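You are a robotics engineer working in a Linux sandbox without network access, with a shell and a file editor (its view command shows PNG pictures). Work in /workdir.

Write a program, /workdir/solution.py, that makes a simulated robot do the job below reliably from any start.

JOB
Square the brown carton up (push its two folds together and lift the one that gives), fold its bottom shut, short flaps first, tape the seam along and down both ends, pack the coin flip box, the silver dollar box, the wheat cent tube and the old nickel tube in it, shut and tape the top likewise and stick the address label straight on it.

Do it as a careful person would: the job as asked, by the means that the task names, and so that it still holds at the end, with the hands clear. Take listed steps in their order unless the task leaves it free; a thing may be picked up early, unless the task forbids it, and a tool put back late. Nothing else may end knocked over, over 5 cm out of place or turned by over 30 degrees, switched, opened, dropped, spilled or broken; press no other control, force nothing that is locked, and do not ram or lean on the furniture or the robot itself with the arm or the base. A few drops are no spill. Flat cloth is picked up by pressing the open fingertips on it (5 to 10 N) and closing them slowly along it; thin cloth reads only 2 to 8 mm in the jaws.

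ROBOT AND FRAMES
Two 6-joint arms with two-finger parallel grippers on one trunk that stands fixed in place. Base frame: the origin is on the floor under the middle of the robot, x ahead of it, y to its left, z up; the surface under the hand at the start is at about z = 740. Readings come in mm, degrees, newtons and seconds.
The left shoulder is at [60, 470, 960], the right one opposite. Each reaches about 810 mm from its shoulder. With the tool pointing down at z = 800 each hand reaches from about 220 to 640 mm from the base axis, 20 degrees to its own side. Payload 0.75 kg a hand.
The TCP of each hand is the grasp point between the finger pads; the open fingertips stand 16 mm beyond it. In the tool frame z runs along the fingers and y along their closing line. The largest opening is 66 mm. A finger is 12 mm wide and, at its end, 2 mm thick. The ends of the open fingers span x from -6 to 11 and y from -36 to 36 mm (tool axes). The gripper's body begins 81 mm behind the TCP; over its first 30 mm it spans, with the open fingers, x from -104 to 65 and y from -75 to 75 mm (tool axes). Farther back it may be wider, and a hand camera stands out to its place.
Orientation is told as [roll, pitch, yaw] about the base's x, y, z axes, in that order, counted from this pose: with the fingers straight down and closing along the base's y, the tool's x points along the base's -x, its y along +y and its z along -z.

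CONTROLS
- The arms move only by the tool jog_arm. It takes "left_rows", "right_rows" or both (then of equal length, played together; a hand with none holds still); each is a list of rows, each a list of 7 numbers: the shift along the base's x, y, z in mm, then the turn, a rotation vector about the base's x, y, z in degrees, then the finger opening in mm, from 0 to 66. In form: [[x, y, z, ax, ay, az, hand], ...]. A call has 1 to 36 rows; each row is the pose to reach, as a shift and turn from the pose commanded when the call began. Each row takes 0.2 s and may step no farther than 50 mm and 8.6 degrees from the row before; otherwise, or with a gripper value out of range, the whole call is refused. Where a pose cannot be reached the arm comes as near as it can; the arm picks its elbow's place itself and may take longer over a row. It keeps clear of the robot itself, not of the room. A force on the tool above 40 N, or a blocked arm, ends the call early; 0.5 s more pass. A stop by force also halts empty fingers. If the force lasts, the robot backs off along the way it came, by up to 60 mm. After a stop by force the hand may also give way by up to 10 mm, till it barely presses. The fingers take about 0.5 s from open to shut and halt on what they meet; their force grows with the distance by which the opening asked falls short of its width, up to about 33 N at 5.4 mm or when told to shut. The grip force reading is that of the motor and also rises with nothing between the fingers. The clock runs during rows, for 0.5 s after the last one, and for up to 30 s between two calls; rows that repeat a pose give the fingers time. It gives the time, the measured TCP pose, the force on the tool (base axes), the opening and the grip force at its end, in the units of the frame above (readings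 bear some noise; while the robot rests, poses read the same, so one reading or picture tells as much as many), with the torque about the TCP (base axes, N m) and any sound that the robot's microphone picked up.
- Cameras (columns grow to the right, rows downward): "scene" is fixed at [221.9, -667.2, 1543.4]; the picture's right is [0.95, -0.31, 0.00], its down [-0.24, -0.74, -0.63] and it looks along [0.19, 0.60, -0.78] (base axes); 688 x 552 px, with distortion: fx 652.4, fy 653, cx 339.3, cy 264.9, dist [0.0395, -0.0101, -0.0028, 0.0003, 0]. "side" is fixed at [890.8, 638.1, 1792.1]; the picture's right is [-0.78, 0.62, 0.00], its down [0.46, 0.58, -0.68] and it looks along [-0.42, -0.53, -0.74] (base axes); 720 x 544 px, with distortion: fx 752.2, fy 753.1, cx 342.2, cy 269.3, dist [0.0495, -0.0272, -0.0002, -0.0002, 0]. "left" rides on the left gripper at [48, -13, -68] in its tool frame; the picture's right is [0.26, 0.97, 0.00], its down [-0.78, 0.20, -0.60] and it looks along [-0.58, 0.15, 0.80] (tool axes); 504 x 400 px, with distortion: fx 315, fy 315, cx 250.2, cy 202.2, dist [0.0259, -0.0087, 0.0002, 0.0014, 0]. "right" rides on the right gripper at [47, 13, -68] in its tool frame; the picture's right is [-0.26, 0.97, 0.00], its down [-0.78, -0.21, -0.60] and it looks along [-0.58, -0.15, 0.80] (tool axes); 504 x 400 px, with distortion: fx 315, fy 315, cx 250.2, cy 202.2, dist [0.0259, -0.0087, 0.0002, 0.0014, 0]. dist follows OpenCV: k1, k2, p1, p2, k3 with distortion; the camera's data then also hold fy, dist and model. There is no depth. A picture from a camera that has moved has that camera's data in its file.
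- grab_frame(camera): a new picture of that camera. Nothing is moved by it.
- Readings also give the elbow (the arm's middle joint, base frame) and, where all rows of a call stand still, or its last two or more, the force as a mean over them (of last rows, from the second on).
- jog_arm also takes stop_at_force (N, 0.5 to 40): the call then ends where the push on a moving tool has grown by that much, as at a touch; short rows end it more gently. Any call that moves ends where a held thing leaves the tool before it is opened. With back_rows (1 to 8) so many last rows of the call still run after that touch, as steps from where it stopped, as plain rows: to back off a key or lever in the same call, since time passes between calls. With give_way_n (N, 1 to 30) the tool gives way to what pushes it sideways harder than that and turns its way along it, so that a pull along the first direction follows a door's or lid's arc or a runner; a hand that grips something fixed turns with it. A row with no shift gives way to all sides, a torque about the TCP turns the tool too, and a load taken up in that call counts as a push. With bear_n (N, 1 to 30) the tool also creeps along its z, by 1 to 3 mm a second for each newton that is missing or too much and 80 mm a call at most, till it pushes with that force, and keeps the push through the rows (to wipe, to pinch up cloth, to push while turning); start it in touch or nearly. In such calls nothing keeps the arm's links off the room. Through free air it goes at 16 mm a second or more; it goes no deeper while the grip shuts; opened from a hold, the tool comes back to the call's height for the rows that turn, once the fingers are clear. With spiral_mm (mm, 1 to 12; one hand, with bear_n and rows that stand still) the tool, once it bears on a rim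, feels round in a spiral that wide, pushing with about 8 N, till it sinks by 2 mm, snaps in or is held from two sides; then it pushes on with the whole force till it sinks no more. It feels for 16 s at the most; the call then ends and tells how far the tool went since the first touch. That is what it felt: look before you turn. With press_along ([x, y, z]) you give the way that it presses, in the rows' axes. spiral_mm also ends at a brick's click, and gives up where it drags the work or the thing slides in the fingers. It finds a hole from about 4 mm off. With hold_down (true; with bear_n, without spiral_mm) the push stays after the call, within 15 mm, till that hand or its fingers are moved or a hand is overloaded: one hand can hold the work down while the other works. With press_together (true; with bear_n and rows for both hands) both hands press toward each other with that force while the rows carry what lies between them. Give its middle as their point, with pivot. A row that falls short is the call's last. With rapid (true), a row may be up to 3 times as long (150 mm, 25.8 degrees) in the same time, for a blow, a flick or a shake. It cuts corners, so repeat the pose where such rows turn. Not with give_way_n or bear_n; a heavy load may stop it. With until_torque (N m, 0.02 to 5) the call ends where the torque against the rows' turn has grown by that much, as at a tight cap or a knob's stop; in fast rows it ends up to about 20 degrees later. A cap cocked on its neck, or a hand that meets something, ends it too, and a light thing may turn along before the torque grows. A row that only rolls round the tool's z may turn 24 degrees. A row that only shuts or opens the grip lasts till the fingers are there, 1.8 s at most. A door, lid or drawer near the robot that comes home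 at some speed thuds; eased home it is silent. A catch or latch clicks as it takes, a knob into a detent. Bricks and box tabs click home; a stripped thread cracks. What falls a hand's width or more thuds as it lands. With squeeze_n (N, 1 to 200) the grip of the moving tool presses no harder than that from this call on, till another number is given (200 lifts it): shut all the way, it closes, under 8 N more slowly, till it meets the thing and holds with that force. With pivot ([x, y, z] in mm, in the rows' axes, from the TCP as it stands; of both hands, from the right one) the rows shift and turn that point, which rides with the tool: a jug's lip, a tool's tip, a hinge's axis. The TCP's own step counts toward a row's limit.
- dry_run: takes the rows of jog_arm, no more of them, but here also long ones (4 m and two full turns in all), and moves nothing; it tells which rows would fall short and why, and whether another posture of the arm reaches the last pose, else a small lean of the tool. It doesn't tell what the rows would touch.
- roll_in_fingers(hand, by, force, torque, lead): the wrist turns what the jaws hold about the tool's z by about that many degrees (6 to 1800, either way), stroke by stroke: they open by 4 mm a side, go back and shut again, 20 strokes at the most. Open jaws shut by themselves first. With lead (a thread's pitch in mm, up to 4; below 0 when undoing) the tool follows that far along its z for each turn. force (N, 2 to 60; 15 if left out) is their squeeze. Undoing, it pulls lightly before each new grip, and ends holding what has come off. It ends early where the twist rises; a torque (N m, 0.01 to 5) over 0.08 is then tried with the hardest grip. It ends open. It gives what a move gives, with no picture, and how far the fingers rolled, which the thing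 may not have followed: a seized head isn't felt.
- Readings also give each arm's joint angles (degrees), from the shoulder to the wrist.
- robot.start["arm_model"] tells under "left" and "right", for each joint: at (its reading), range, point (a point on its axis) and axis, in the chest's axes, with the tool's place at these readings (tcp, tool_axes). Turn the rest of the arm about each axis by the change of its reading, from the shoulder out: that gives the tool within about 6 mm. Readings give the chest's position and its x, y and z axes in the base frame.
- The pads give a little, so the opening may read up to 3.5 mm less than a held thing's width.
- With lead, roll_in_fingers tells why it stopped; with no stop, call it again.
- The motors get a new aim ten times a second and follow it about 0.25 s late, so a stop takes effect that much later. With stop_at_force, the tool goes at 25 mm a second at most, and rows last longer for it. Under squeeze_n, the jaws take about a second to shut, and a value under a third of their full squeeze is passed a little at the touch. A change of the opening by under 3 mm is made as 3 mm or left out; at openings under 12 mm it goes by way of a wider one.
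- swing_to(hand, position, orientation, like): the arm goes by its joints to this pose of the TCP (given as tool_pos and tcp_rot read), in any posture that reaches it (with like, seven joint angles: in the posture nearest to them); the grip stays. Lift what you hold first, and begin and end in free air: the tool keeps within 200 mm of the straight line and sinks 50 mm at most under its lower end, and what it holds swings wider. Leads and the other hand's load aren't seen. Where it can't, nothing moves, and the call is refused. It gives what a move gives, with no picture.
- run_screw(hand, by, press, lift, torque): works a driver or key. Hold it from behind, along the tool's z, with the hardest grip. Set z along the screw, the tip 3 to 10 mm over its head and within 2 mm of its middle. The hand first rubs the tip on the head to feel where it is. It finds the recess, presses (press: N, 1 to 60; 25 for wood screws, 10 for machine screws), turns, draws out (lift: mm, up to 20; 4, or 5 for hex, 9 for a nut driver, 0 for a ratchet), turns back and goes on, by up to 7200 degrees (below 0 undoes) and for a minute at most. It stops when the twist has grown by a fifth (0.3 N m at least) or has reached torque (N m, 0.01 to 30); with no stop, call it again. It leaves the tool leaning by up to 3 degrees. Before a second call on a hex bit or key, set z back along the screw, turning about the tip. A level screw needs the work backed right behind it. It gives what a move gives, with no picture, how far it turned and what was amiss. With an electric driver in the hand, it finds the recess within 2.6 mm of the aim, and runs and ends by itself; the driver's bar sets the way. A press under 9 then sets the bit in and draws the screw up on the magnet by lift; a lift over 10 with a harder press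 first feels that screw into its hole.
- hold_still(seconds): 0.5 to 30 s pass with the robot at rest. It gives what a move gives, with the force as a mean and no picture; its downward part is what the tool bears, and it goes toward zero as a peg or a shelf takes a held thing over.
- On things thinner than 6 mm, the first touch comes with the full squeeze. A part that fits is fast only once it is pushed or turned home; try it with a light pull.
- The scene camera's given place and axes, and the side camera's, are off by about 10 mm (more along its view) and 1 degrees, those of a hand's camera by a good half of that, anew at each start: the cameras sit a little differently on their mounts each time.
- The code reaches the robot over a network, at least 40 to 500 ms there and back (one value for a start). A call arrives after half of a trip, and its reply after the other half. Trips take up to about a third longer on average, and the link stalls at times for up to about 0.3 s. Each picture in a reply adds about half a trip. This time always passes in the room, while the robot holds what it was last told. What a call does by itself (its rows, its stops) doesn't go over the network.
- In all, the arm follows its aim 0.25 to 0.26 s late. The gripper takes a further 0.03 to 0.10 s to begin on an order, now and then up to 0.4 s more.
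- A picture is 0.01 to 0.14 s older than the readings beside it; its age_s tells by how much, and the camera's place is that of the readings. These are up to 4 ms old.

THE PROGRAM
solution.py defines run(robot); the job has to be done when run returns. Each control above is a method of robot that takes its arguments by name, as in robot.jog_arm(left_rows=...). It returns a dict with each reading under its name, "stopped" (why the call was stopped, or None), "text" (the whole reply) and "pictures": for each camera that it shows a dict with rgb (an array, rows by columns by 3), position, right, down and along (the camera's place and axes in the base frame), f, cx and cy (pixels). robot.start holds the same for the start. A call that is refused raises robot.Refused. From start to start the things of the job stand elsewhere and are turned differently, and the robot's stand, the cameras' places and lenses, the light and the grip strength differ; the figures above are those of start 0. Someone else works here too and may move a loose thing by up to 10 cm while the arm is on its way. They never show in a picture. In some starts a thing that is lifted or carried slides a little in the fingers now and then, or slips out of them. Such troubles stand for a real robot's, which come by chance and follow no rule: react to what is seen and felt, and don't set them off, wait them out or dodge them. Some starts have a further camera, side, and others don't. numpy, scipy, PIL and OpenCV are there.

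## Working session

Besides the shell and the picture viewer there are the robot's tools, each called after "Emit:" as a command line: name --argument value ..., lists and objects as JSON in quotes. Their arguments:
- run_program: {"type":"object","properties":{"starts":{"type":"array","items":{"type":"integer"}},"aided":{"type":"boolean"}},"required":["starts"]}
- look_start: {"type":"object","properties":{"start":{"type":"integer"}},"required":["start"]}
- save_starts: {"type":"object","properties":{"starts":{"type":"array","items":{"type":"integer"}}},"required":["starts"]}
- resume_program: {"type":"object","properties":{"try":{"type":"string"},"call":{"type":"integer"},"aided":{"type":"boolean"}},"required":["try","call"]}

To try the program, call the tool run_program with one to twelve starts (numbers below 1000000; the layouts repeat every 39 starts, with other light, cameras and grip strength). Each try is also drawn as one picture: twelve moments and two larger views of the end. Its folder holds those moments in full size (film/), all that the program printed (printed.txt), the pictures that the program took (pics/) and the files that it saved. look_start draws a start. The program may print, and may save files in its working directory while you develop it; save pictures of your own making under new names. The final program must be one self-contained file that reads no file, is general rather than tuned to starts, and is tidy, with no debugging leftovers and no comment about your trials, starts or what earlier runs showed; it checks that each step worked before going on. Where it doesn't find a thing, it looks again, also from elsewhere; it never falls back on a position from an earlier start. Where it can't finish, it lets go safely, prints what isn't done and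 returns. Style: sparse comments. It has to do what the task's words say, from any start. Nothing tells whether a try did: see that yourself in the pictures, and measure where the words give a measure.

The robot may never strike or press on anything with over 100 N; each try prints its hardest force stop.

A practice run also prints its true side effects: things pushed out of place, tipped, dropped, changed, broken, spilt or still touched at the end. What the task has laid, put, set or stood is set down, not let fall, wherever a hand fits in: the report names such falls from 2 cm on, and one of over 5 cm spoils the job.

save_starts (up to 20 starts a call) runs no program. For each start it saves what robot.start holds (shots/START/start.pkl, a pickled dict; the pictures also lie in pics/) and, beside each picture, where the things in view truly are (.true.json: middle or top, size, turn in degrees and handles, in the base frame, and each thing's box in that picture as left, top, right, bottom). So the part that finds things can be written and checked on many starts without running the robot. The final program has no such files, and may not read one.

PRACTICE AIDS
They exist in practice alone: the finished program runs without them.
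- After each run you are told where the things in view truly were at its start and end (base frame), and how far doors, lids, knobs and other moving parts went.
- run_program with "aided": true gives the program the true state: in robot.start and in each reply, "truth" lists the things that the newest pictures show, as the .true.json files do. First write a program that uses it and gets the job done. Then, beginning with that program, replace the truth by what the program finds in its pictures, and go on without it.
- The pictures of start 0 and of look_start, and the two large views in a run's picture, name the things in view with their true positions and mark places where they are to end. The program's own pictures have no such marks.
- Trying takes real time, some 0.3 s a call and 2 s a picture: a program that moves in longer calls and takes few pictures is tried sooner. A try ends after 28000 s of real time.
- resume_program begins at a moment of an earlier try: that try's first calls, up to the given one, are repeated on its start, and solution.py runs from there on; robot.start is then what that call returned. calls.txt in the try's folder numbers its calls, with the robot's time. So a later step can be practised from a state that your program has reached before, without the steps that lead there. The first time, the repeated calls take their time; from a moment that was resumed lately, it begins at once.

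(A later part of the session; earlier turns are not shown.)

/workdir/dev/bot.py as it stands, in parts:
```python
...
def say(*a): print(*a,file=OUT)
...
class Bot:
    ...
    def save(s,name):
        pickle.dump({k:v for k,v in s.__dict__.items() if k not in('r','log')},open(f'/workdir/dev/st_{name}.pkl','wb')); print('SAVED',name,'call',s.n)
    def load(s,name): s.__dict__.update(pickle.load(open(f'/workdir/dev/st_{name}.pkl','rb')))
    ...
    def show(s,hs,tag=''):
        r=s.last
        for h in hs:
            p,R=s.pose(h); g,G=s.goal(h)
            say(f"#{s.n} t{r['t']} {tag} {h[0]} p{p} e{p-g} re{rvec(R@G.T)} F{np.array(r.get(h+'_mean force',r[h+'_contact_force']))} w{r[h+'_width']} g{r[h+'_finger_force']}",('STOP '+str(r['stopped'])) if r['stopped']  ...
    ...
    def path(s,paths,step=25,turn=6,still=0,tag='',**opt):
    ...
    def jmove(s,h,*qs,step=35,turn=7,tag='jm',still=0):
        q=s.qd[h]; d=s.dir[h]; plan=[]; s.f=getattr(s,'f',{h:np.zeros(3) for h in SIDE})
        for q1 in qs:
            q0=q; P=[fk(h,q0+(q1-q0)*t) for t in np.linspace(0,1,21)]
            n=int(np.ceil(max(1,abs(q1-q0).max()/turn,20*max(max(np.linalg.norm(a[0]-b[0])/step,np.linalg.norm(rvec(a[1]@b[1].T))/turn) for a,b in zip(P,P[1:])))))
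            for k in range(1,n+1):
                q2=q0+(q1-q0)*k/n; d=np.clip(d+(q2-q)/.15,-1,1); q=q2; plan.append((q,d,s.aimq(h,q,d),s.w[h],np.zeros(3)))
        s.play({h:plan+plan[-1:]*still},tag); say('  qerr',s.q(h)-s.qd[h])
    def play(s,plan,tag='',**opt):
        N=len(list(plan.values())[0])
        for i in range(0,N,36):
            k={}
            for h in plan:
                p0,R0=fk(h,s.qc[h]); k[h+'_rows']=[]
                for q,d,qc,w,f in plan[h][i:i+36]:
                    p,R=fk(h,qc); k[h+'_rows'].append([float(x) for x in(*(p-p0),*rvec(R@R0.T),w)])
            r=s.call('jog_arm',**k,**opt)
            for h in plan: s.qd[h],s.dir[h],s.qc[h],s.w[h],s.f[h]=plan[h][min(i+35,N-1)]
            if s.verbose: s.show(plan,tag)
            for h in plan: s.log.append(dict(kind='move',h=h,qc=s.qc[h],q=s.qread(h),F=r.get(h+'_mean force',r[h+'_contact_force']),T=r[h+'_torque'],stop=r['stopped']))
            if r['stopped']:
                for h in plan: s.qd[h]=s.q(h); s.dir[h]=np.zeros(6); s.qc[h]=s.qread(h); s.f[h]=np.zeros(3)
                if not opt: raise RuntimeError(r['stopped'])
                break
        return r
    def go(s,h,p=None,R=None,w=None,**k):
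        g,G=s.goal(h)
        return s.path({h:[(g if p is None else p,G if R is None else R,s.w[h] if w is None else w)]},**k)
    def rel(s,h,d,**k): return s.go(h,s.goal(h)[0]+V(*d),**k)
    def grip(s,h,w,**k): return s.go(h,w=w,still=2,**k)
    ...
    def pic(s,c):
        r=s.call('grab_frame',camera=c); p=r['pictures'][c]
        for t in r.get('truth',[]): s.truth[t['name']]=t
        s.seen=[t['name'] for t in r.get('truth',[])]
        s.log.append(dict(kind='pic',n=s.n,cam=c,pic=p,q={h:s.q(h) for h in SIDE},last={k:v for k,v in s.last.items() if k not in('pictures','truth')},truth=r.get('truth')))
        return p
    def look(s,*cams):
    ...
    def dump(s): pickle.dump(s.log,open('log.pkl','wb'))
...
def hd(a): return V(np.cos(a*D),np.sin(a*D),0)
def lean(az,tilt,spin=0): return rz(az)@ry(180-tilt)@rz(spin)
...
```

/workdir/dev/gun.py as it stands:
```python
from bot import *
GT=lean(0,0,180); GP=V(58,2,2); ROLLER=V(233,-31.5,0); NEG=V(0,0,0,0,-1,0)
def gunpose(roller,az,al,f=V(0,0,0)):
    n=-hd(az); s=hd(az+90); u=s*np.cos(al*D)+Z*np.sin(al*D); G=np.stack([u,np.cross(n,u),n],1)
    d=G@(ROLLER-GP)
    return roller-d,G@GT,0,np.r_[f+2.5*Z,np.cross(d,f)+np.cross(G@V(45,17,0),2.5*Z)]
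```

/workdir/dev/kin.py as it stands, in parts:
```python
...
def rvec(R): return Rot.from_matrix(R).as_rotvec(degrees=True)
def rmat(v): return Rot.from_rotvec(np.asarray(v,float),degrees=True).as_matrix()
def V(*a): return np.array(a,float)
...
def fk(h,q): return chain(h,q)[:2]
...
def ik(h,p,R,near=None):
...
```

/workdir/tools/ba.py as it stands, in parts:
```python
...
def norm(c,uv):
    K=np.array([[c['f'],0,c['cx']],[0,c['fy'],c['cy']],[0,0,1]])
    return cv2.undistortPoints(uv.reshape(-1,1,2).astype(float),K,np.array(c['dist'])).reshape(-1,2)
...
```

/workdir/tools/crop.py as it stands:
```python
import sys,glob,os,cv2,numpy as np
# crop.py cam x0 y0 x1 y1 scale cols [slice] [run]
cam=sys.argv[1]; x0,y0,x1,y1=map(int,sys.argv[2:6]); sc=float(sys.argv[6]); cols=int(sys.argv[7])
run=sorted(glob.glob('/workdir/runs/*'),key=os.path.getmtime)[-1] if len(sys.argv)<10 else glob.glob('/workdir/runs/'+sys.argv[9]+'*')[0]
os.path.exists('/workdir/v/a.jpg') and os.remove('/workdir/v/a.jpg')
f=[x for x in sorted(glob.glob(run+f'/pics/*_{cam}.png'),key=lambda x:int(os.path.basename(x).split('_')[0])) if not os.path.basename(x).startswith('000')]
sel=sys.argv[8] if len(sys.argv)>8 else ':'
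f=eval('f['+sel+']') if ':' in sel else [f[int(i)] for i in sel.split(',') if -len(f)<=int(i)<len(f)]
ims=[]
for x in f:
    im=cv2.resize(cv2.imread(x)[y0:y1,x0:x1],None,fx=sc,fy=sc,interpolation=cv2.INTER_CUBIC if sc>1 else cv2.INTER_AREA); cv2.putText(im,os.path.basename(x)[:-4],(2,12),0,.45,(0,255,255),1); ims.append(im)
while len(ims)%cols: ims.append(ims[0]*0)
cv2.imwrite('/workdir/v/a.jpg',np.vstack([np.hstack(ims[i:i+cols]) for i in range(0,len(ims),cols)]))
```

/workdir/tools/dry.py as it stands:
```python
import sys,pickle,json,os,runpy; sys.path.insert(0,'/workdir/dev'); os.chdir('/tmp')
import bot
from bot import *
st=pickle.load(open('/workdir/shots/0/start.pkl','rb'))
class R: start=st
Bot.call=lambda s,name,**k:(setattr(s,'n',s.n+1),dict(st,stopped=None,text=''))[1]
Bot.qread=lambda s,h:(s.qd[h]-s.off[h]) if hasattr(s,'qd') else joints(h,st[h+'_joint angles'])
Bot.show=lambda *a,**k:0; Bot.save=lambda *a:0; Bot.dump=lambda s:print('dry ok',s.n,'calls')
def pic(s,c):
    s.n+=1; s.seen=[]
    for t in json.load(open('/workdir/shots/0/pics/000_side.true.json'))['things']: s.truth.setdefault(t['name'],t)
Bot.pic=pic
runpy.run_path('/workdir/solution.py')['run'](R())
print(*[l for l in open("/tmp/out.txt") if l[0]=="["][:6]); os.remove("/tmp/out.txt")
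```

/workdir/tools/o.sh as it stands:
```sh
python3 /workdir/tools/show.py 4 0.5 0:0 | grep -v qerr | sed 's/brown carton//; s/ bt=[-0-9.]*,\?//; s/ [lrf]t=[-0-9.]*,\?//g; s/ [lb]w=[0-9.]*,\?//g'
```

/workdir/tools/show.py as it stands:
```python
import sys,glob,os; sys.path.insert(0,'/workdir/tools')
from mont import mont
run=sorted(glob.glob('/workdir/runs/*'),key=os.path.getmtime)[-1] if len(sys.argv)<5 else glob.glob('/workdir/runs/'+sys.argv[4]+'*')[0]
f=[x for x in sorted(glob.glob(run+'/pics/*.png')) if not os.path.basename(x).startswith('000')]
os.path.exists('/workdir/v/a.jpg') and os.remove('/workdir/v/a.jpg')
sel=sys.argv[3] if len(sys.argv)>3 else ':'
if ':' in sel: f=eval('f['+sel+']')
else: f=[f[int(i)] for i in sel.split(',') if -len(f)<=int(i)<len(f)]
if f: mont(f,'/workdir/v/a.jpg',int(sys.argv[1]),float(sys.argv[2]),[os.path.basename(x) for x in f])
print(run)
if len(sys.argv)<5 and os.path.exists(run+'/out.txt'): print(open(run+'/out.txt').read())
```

Emit:
run_program --starts '[0]' --aided true

```text
start 0: the program ran to its end; ended at 23 s after 13 calls; force stops 0; side effects: none; picture: runs/058_start0/film.png
truly, at the start (base frame, mm): brown carton middle [442.0, -169.0, 742.0], turned -94.0 degrees; coin flip box middle [390.0, 138.0, 768.0], turned -101.0 degrees; brown carton inside top [400.0, -166.0, 818.0], turned -94.0 degrees; silver dollar box middle [300.0, 156.0, 761.0], turned -101.0 degrees; wheat cent tube middle [376.0, 288.0, 762.0], turned -101.0 degrees; old nickel tube middle [364.0, 229.0, 762.0], turned -101.0 degrees; address label middle [564.0, 96.0, 815.0], turned -111.0 degrees; goods board middle [360.0, 207.0, 744.0], turned -101.0 degrees; brown carton left bottom flap middle [362.0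, -129.0, 748.0], turned to 0.0 degrees (shut 90.0, open 0.0); brown carton front bottom flap middle [356.0, -164.0, 742.0], turned to 0.0 degrees (shut 90.0, open 0.0); brown carton left wall middle [444.0, -134.0, 748.0], turned to 2.0 degrees (shut 90.0, open 0.0); brown carton back bottom flap middle [347.0, -313.0, 751.0], turned to 0.0 degrees (shut 90.0, open 0.0); brown carton back wall middle [433.0, -319.0, 751.0], turned to 178.0 degrees (shut 90.0, open 0.0); label feeder middle [588.0, 87.0, 777.0], turned -111.0 degrees; brown carton left top flap middle [526.0, -139.0, 748.0], turned to 0.0 degrees (shut 90.0, open 0.0); brown carton right bottom flap middle [348.0, -349.0, 744.0], turned to -0.0 degrees (shut 90.0, open 0.0)
truly, at the end (base frame, mm): brown carton middle [442.0, -169.0, 742.0], turned -94.0 degrees; coin flip box middle [390.0, 138.0, 768.0], turned -101.0 degrees; brown carton inside top [400.0, -166.0, 818.0], turned -94.0 degrees; silver dollar box middle [300.0, 156.0, 761.0], turned -101.0 degrees; wheat cent tube middle [376.0, 288.0, 762.0], turned -101.0 degrees; old nickel tube middle [364.0, 229.0, 762.0], turned -101.0 degrees; address label middle [564.0, 96.0, 815.0], turned -111.0 degrees; brown carton left bottom flap middle [362.0, -129.0, 748.0], turned to 0.0 degrees (shut 90.0, open 0.0); brown carton left wall middle [444.0, -134.0, 748.0], turned to 2.0 degrees (shut 90.0, open 0.0); brown carton front bottom flap middle [356.0, -164.0, 742.0], turned to 0.0 degrees (shut 90.0, open 0.0); brown carton left top flap middle [526.0, -139.0, 748.0], turned to 0.0 degrees (shut 90.0, open 0.0); brown carton front top flap middle [528.0, -174.0, 742.0], turned to 0.0 degrees (shut 90.0, open 0.0); brown carton back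 wall middle [433.0, -319.0, 751.0], turned to 178.0 degrees (shut 90.0, open 0.0); brown carton back bottom flap middle [347.0, -313.0, 751.0], turned to 0.0 degrees (shut 90.0, open 0.0); brown carton right bottom flap middle [348.0, -349.0, 744.0], turned to -0.0 degrees (shut 90.0, open 0.0); brown carton right wall middle [431.0, -354.0, 744.0], turned to 2.0 degrees (shut 90.0, open 0.0)
truly, parts that move: brown carton left bottom flap turns from 90 (shut) to 0 (open) degrees: 0 at the start, 0 to 0 on the way, 0 at the end; brown carton front bottom flap turns from 90 (shut) to 0 (open) degrees: 0 at the start, 0 to 0 on the way, 0 at the end; brown carton left wall turns from 90 (shut) to 0 (open) degrees: 2 at the start, 2 to 2 on the way, 2 at the end; brown carton back bottom flap turns from 90 (shut) to 0 (open) degrees: 0 at the start, 0 to 0 on the way, 0 at the end; brown carton back wall turns from 90 (shut) to 0 (open) degrees: 178 at the start, 178 to 178 on the way, 178 at the end; brown carton left top flap turns from 90 (shut) to 0 (open) degrees: 0 at the start, 0 to 0 on the way, 0 at the end; brown carton right bottom flap turns from 90 (shut) to 0 (open) degrees: -0 at the start, -0 to -0 on the way, -0 at the end; brown carton front top flap turns from 90 (shut) to 0 (open) degrees: 0 at the start, 0 to 0 on the way, 0 at the end
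```

```bash
cd /workdir; rm v/a.jpg; python3 tools/hand.py
```

```text
[-300.6   -1.1  -75.2]
[ -1.4 301.  -77. ]
[300.8   2.1 -77.4]
```

View /workdir/v/a.jpg

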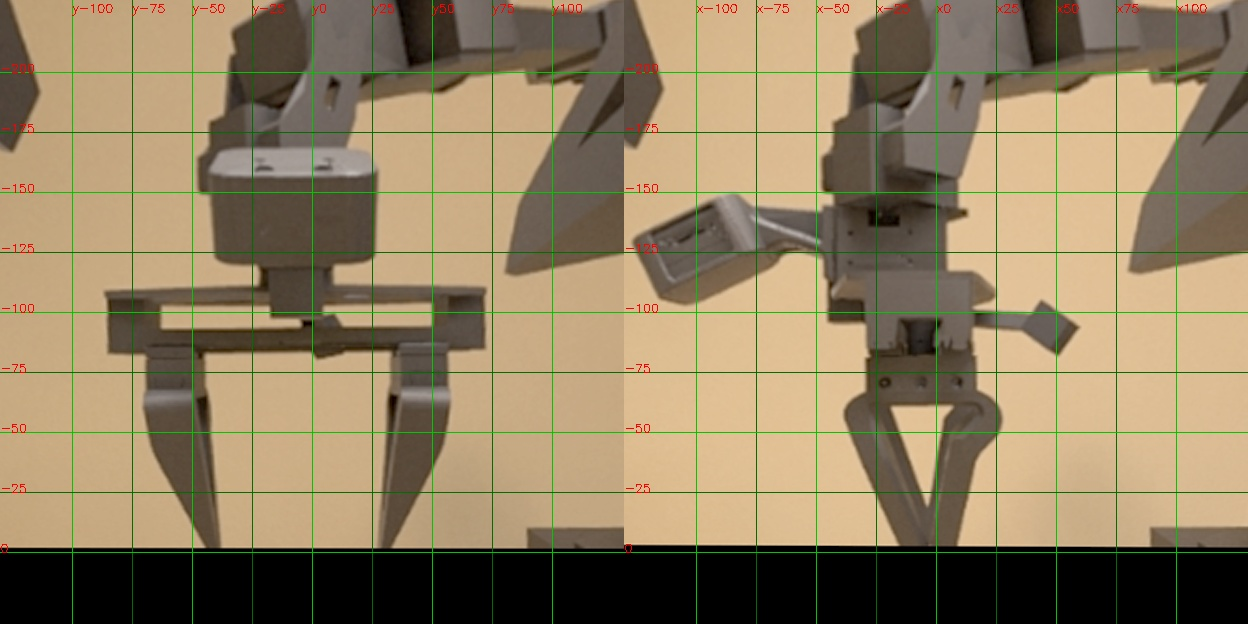

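```bash
cd /workdir; python3 - <<'E'
s=open('dev/bot.py').read()
s=s.replace("""        N=len(list(plan.values())[0])
""","""        prev={h:s.qc[h] for h in plan}; new={h:[] for h in plan}
        for row in zip(*plan.values()):
            n=1
            for h,x in zip(plan,row):
                (p,R),(p0,R0)=fk(h,x[2]),fk(h,prev[h]); n=max(n,int(np.ceil(max(np.linalg.norm(p-p0)/45,np.linalg.norm(rvec(R@R0.T))/8))))
            for h,x in zip(plan,row):
                new[h]+=[(x[0],x[1],prev[h]+(x[2]-prev[h])*k/n,x[3],x[4]) for k in range(1,n+1)]; prev[h]=x[2]
        plan=new; N=len(list(plan.values())[0])
""")
open('dev/bot.py','w').write(s)
E
cat > solution.py <<'E'
import sys; sys.path.insert(0,'/workdir/dev')
from gun import *
def run(robot):
    b=Bot(robot,0); b.load('p'); b.last=robot.start; b.verbose=False
    e=hd(122); C=V(429,-156,746); m=hd(32); S=V(290,55,740); L,Rr='left','right'
    home={L:ik(L,V(330,300,1020),lean(-30,0)),Rr:ik(Rr,V(330,-330,1040),lean(30,10))}
    b.jmove(Rr,home[Rr]); b.rel(L,(0,0,60)); b.go(L,w=66)
    for name,p,az,hh,wd,s,lat,base in(('old nickel tube',V(364,229,748),-11,28,28,-48,24,0),('wheat cent tube',V(376,288,748),-11,28,28,48,24,0),('coin flip box',V(390,139,748),-101,40,54,0,30,0),('silver dollar box',V(300,156,748),-101,26,54,0,30,40)):
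        w=min(66,wd+18); R=lean(az,0); g=(hh-20+16)*Z
        b.jmove(L,ik(L,p+g+120*Z,R)); b.path({L:[(p+g+40*Z,R,w),(p+g,R,w)]},still=1); b.grip(L,0); say(name,b.last['left_width'])
        R2=lean(66,0); b.path({L:[(p+g+70*Z,R,0,Z),(S+g+80*Z,R2,0,Z),(S+g+12*Z,R2,0,Z),(S+g,R2,0)]},still=1); b.show([L]); b.grip(L,w); b.rel(L,(0,30,120)); b.jmove(L,home[L])
        R=lean(66,25); T=S+(hh-12)*Z+(40-lat)*hd(66)-16*R[:,2]
        b.jmove(Rr,ik(Rr,T+230*Z-60*hd(66),R)); b.path({Rr:[(T+50*Z,R,w),(T,R,w)]},still=1); b.show([Rr]); b.grip(Rr,0); say(b.last['right_width'])
        R2=rmat(-m*s/4)@lean(32,25); R2=R2 if R2[:,2]@e*s>=0 else rmat(m*s/4)@lean(32,25)
        def P(z,x=s): return (C+x*e+40*m+z*Z-16*R2[:,2],R2,0,Z)
        z=max(base+hh-12,27)
        b.path({Rr:[(T+50*Z,R,0,Z),(T+200*Z-30*hd(66),R,0,Z),P(210),P(z+30)]}); b.path({Rr:[P(z)]},step=10,still=2); b.show([Rr]); b.pic('side'); say(b.truth[name]['centre'])
        b.grip(Rr,wd+9); b.path({Rr:[(*P(z+30)[:2],wd+9),(*P(210)[:2],wd+9)]}); b.jmove(Rr,home[Rr]); b.look('side','scene'); say(b.truth[name]['centre'],b.truth[name]['tilt'])
    b.save('q'); b.dump()
E
python3 tools/dry.py | head -1
```

```text
dry ok 333 calls
```

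Emit:
resume_program --try "055_start0" --call 258 --aided true

```text
start 0: the program ran to its end; ended at 576 s after 75 calls; force stops 0; side effects: none; picture: runs/059_start0/film.png
truly, at the start (base frame, mm): brown carton middle [442.0, -169.0, 742.0], turned -94.0 degrees; coin flip box middle [390.0, 138.0, 768.0], turned -101.0 degrees; brown carton inside top [400.0, -166.0, 818.0], turned -94.0 degrees; silver dollar box middle [300.0, 156.0, 761.0], turned -101.0 degrees; wheat cent tube middle [376.0, 288.0, 762.0], turned -101.0 degrees; old nickel tube middle [364.0, 229.0, 762.0], turned -101.0 degrees; address label middle [564.0, 96.0, 815.0], turned -111.0 degrees; goods board middle [360.0, 207.0, 744.0], turned -101.0 degrees; brown carton left bottom flap middle [362.0, -129.0, 748.0], turned to 0.0 degrees (shut 90.0, open 0.0); brown carton front bottom flap middle [356.0, -164.0, 742.0], turned to 0.0 degrees (shut 90.0, open 0.0); brown carton left wall middle [444.0, -134.0, 748.0], turned to 2.0 degrees (shut 90.0, open 0.0); brown carton back bottom flap middle [347.0, -313.0, 751.0], turned to 0.0 degrees (shut 90.0, open 0.0); brown carton back wall middle [433.0, -319.0, 751.0], turned to 178.0 degrees (shut 90.0, open 0.0); label feeder middle [588.0, 87.0, 777.0], turned -111.0 degrees; brown carton left top flap middle [526.0, -139.0, 748.0], turned to 0.0 degrees (shut 90.0, open 0.0); brown carton right bottom flap middle [348.0, -349.0, 744.0], turned to -0.0 degrees (shut 90.0, open 0.0)
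truly, at the end (base frame, mm): brown carton middle [369.0, -199.0, 790.0], turned 123.0 degrees; coin flip box middle [461.0, -137.0, 764.0], turned 32.0 degrees; silver dollar box middle [464.0, -136.0, 797.0], turned 32.0 degrees; wheat cent tube middle [426.0, -94.0, 761.0], turned -59.0 degrees; old nickel tube middle [483.0, -180.0, 761.0], turned -56.0 degrees; address label middle [564.0, 96.0, 815.0], turned -111.0 degrees; brown carton front top flap middle [369.0, -199.0, 876.0], turned to -0.4 degrees (shut 90.0, open 0.0); brown carton left top flap middle [493.0, -248.0, 872.0], turned to 0.0 degrees (shut 90.0, open 0.0); goods board middle [360.0, 207.0, 744.0], turned -101.0 degrees; brown carton left wall middle [493.0, -248.0, 790.0], turned to 87.4 degrees (shut 90.0, open 0.0); brown carton back top flap middle [494.0, -110.0, 876.0], turned to 0.6 degrees (shut 90.0, open 0.0); brown carton right top flap middle [371.0, -61.0, 872.0], turned to -0.0 degrees (shut 90.0, open 0.0); brown carton front bottom flap middle [401.0, -178.0, 742.0], turned to 90.2 degrees (shut 90.0, open 0.0); brown carton left bottom flap middle [471.0, -217.0, 746.0], turned to 89.9 degrees (shut 90.0, open 0.0); brown carton right wall middle [371.0, -61.0, 790.0], turned to 87.4 degrees (shut 90.0, open 0.0); brown carton back wall middle [495.0, -110.0, 790.0], turned to 92.6 degrees (shut 90.0, open 0.0)
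truly, parts that move: brown carton left bottom flap turns from 90 (shut) to 0 (open) degrees: 0 at the start, 0 to 90 on the way, 89.9 at the end; brown carton front bottom flap turns from 90 (shut) to 0 (open) degrees: 0 at the start, 0 to 90.3 on the way, 90.2 at the end; brown carton left wall turns from 90 (shut) to 0 (open) degrees: 2 at the start, 2 to 87.4 on the way, 87.4 at the end; brown carton back bottom flap turns from 90 (shut) to 0 (open) degrees: 0 at the start, 0 to 90.1 on the way, 90.1 at the end; brown carton back wall turns from 90 (shut) to 0 (open) degrees: 178 at the start, 92.6 to 178 on the way, 92.6 at the end; brown carton left top flap turns from 90 (shut) to 0 (open) degrees: 0 at the start, 0 to 0 on the way, 0 at the end; brown carton right bottom flap turns from 90 (shut) to 0 (open) degrees: -0 at the start, -0 to 93.3 on the way, 89.9 at the end; brown carton right top flap turns from 90 (shut) to 0 (open) degrees: -0 at the start, -0 to -0 on the way, -0 at the end
SAVED q call 333
```

```bash
cd /workdir; sh tools/o.sh | cut -c1-120; python3 tools/crop.py side 180 60 480 340 1.1 4 -8:
```

```text
/workdir/runs/059_start0
old nickel tube 27.5
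#265 t418.7  l p[289.9  55.6 764.5] e[-0.1  0.6  0.5] re[ 0.2 -0.   0. ] F[-0.8 -0.1  6.7] w27.5 g32.8 
#270 t432.6  r p[292.5  63.5 769.7] e[-1.3  0.  -0.8] re[ 0.1  0.  -0.1] F[-0.2 -0.4  2.1] w45.9 g0.0 
27.5
#273 t441.9  r p[ 480.6 -176.5  789.1] e[-0.4  0.1  1.9] re[ 0.4 -0.  -0.2] F[0.1 0.3 1.7] w27.5 g32.8 
[481.0, -180.0, 775.0]
#279 LOOK [369, -199, 790] y123 t90, fb=90, lb=90, rw=87
[482.0, -180.0, 761.0] 0
wheat cent tube 27.5
#283 t458.1  l p[290.2  54.3 768.6] e[ 0.2 -0.7  4.6] re[-0.2 -0.1  0.1] F[-1.6  1.4 13. ] w27.5 g32.9 
#288 t472.5  r p[292.   64.5 771.7] e[-1.7  1.1  1.2] re[ 0.3 -0.1  0.2] F[0.1 0.8 2.1] w46.6 g0.1 
27.5
#291 t481.3  r p[ 434.3 -100.1  789.1] e[1.  0.2 1.9] re[ 0.2 -0.5  0.4] F[0.7 0.6 1.2] w27.5 g32.1 
[429.0, -100.0, 773.0]
#297 LOOK [369, -199, 790] y123 t90, fb=90, lb=90, rw=87
[426.0, -94.0, 761.0] 0
coin flip box 52.4
#301 t502.3  l p[290.5  56.3 776.6] e[0.5 1.3 0.6] re[ 0.2 -0.   0.4] F[1.1 0.5 6.3] w52.4 g32.6 
#306 t517.0  r p[290.   58.5 783.6] e[-1.4  0.5  1.1] re[ 0.1 -0.1 -0.1] F[0.2 0.7 2.6] w66.0 g0.1 
52.4
#309 t526.1  r p[ 458.5 -138.3  790.1] e[1.3 0.1 1.6] re[ 0.1 -0.3 -0.3] F[1.  0.6 1.3] w52.4 g32.9 
[390.0, 140.0, 768.0]
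#315 LOOK [369, -199, 790] y123 t90, fb=90, lb=90, rb=90, rw=87
[461.0, -137.0, 764.0] 0
silver dollar box 53.0
#319 t546.7  l p[290.5  55.8 762.3] e[0.5 0.8 0.3] re[ 0.  -0.2  0. ] F[1.  0.7 5.5] w53.0 g33.0 
#324 t560.7  r p[288.7  55.9 766.5] e[-2.6 -2.1 -2. ] re[-0.5  0.1  0.2] F[-0.7 -4.1  1.8] w66.0 g0.1 
53.0
#327 t569.4  r p[ 458.4 -138.4  815.9] e[ 1.2 -0.   1.4] re[ 0.3 -0.3 -0.1] F[0.8 0.6 1.1] w53.0 g33.2 
[300.0, 156.0, 761.0]
#333 LOOK [369, -199, 790] y123 t90, fb=90, lb=90, rb=90, rw=87
[464.0, -136.0, 797.0] 0
```

View /workdir/v/a.jpg

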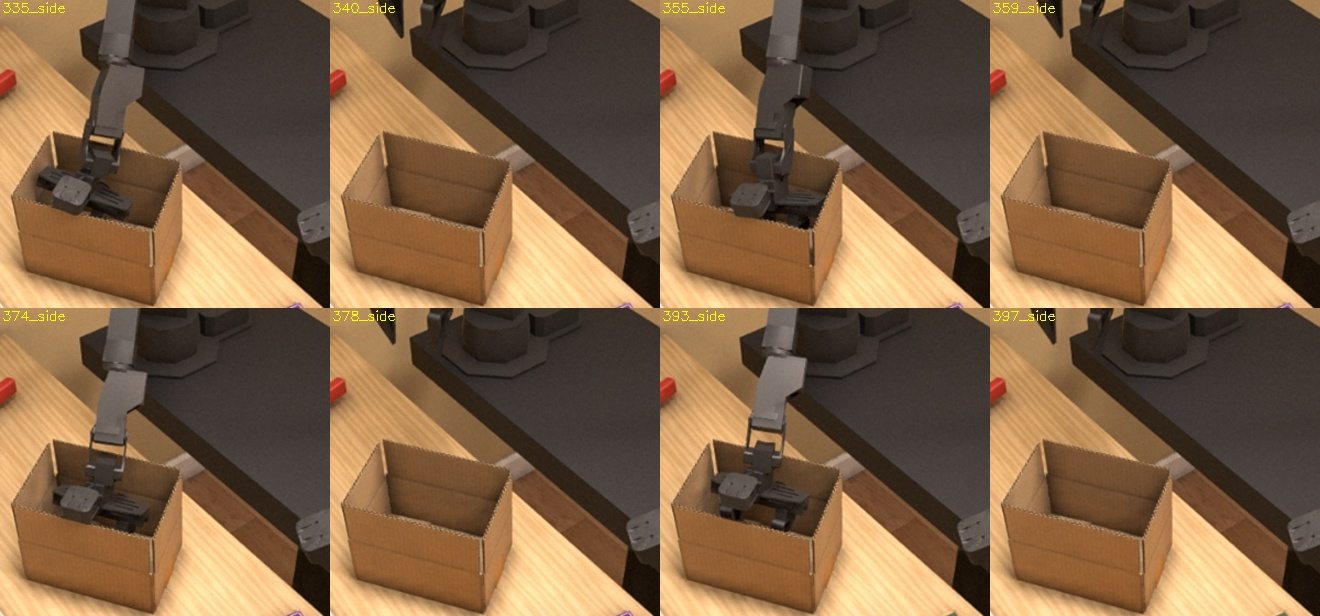

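```bash
cd /workdir; tail -n +3 runs/038_start0/solution.py; tail -n +3 runs/041_start0/solution.py; echo; cat runs/027_start0/solution.py | tail -n +2; cat runs/029_start0/solution.py | tail -n +2; cat runs/030_start0/solution.py | tail -n +2
```

```text
def run(robot):
    b=Bot(robot,0); b.load('g1'); b.last=robot.start; b.verbose=False
    fold(b,'left bottom',1,lat=15)
    fold(b,'right bottom',-1,lat=15)
    b.pic('scene'); b.save('h'); b.dump()
def run(robot):
    b=Bot(robot,0); b.load('h'); b.last=robot.start; b.verbose=False
    crease(b,'right bottom',-1)
    crease(b,'left bottom',1)
    b.go('right',V(370,-250,1050)); C,e,th=boxframe(b); b.save('i')
    if os.getcwd()=='/tmp': C,e=V(432,-112,912),hd(147)
    longs(b,C,e); b.pic('scene')
    b.save('j'); b.dump()

from bot import *
def run(robot):
    b=Bot(robot,0); b.verbose=False
    c=V(442,-169,740); a=hd(-93.6); L=c-110*a; Rf=c+260*a
    def th():
        b.pic('side'); t=b.truth
        return t['brown carton left wall']['now'],t['brown carton']['centre'],t['brown carton']['tilt']
    TIP=V(-5,0,16)
    def tp(p,R,f=V(0,0,0)): return (p-R@TIP,R,0,f)
    def tip(h): p,R=b.pose(h); return p+R@TIP
    def e(T): return a*np.cos(T*D)+Z*np.sin(T*D)
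    RR=lean(86.4,20)
    R0=lean(86.4,0); b.swing('right',Rf+15*a+150*Z,R0); b.path({'right':[(Rf+15*a+30*Z,R0,66),(Rf+15*a+18*Z,R0),(Rf-40*a+18*Z,R0),(Rf-30*a+40*Z,R0)]},step=15,still=1)
    c=V(446,-120,740)-V(10,0,0); L=c-110*a; Rf=c+260*a; RL=lean(-80,18)
    b.swing('left',*tp(L-10*a+120*Z,RL)[:2])
    b.path({'left':[tp(L-8*a+20*Z,RL),tp(L-8*a+5*Z,RL)],'right':[tp(Rf+12*a+20*Z,RR),tp(Rf+12*a+6*Z,RR)]},still=1)
    b.path({'left':[tp(L-8*a+3*Z,RL,-7*Z)],'right':[tp(Rf+12*a+3*Z,RR,-5*Z)]},still=2)
    z0=tip('right')[2]-4.1; gl=b.goal('left'); C=Rf+(z0-740+8)*Z
    b.path({'left':[(*gl,0,-7*Z)],'right':[tp(C+12*a+2*Z,RR),tp(C+4*a,RR),tp(C-10*a,RR,-2*a)]},still=1,step=5); C=tip('right'); B=C-150*e(2)
    b.path({'left':[(*gl,0,10*a-8*Z)],'right':[tp(C,RR,-15*a),tp(B+150*e(12),RR,-15*a)]},still=1,step=8)
    b.path({'left':[(*gl,0,.5*F*a-8*Z) for F in(11,7,4,3)],'right':[tp(B+150*e(T),lean(86.4,20-T/4),-F*a) for T,F in((20,11),(30,7),(45,4),(55,3))]},still=1,step=12); say(th()); b.save('s')
    A=tip('left'); B2=A+220*a
    for ph,ps,tl in((0,55,18),(-6,58,22),(-13,62,27),(-18,72,35),(-20,80,42),(-20,88,48)):
        A=B2-220*e(ph); C=B+150*e(ps); d=unit(C-A)
        b.path({'left':[tp(A,lean(-85,tl),2.5*d+.4*Z)],'right':[tp(C,lean(86.4,20-ps/3.5),-2.5*d)]},still=1,step=12); say(ps-ph,th(),tip('left')-A,tip('right')-C)
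    b.pic('scene'); b.call('hold_still',seconds=2); b.save('t')
    b.path({'left':[tp(B2-220*e(-10),lean(-85,40),2*a),tp(B2-220*e(-2),lean(-85,38),1*a)],'right':[tp(B+150*e(82),lean(86.4,0),-2*a),tp(B+150*e(78),lean(86.4,0),-1*a)]},still=1,step=10); say(th())
    b.path({'left':[tp(B2-235*a+10*Z,lean(-85,38)),tp(B2-260*a+100*Z,lean(-85,38))],'right':[tp(B+150*e(78)+10*a+15*Z,lean(86.4,0)),tp(B+150*e(78)+30*a+50*Z,lean(86.4,0))]},still=1,step=15); say(th())
    b.call('hold_still',seconds=10); say(th()); b.pic('scene'); b.save('c')
    b.dump()
from bot import *
def run(robot):
    b=Bot(robot,0); b.load('t'); b.last=robot.start; a=hd(-92.5)
    def th():
        b.pic('side'); t=b.truth
        return t['brown carton left wall']['now'],t['brown carton']['centre'],t['brown carton']['tilt']
    TIP=V(-5,0,16)
    def tp(p,R,f=V(0,0,0)): return (p-R@TIP,R,0,f)
    def tip(h): p,R=b.pose(h); return p+R@TIP
    def e(T): return a*np.cos(T*D)+Z*np.sin(T*D)
    B=tip('right')-150*e(88.5); B2=tip('left')+220*e(-20)
    for ph,ps,tl in((-30,88,50),(-40,88,52),(-50,88,52),(-35,88,50),(-20,86,48),(-10,82,42)):
        A=B2-220*e(ph); C=B+150*e(ps); d=unit(C-A)
        b.path({'left':[tp(A,lean(-85,tl),2.5*d+.4*Z)],'right':[tp(C,lean(86.4,-5),-2.5*d)]},still=1,step=12); say(ps-ph,th(),tip('left')-A,tip('right')-C)
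    b.path({'left':[tp(B2-220*e(-2),lean(-85,38),1*a)],'right':[tp(B+150*e(78),lean(86.4,0),-1*a)]},still=1,step=10); say(th())
    b.path({'left':[tp(B2-235*a+10*Z,lean(-85,38)),tp(B2-260*a+100*Z,lean(-85,38))],'right':[tp(B+150*e(78)+10*a+15*Z,lean(86.4,0)),tp(B+150*e(78)+30*a+50*Z,lean(86.4,0))]},still=1,step=15); say(th())
    b.pic('scene'); b.save('c')
    b.dump()
from bot import *
def run(robot):
    b=Bot(robot,0); b.load('c'); b.last=robot.start; b.verbose=True; a=hd(-92); t=np.cross(Z,a)
    P=V(357,-142,892)-15*t; R=frame(t,-Z)
    say(ik('right',P,R),ik('right',P,frame(t,Z)))
    b.path({'left':[(V(350,300,1050),lean(-40,10))]})
    b.go('right',V(400,-330,1060),w=40); b.jmove('right',ik('right',P-45*t+130*Z,R))
    b.path({'right':[(P-45*t,R,40),(P,R,40)]},still=1); b.look('side'); b.grip('right',0); b.look('side')
    m=hd(-120); G=V(410,-110,964)+75*m; ax=np.cross(Z,t)
    b.path({'right':[(P+60*Z,R,0,.5*Z)]},step=15); b.look('side')
    b.path({'right':[(P+150*Z+30*t,rmat(45*ax)@R,0,.9*Z),(V(450,-175,1030),rmat(90*ax)@R,0,.9*Z),(G+50*Z,rz(-118)@rmat(90*ax)@R,0,.9*Z)]},step=15,turn=4,still=1); b.look('side')
    b.go('right',G,step=8,still=1); b.look('side'); b.grip('right',40); b.rel('right',(0,0,80)); b.look('side','scene','right')
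    for k,v in b.truth.items():
        if 'flap' in k or 'wall' in k: say(k[13:],v['centre'],v['pivot'],v['axis'],v['now'],k in b.seen)
    b.save('d'); b.dump()
```

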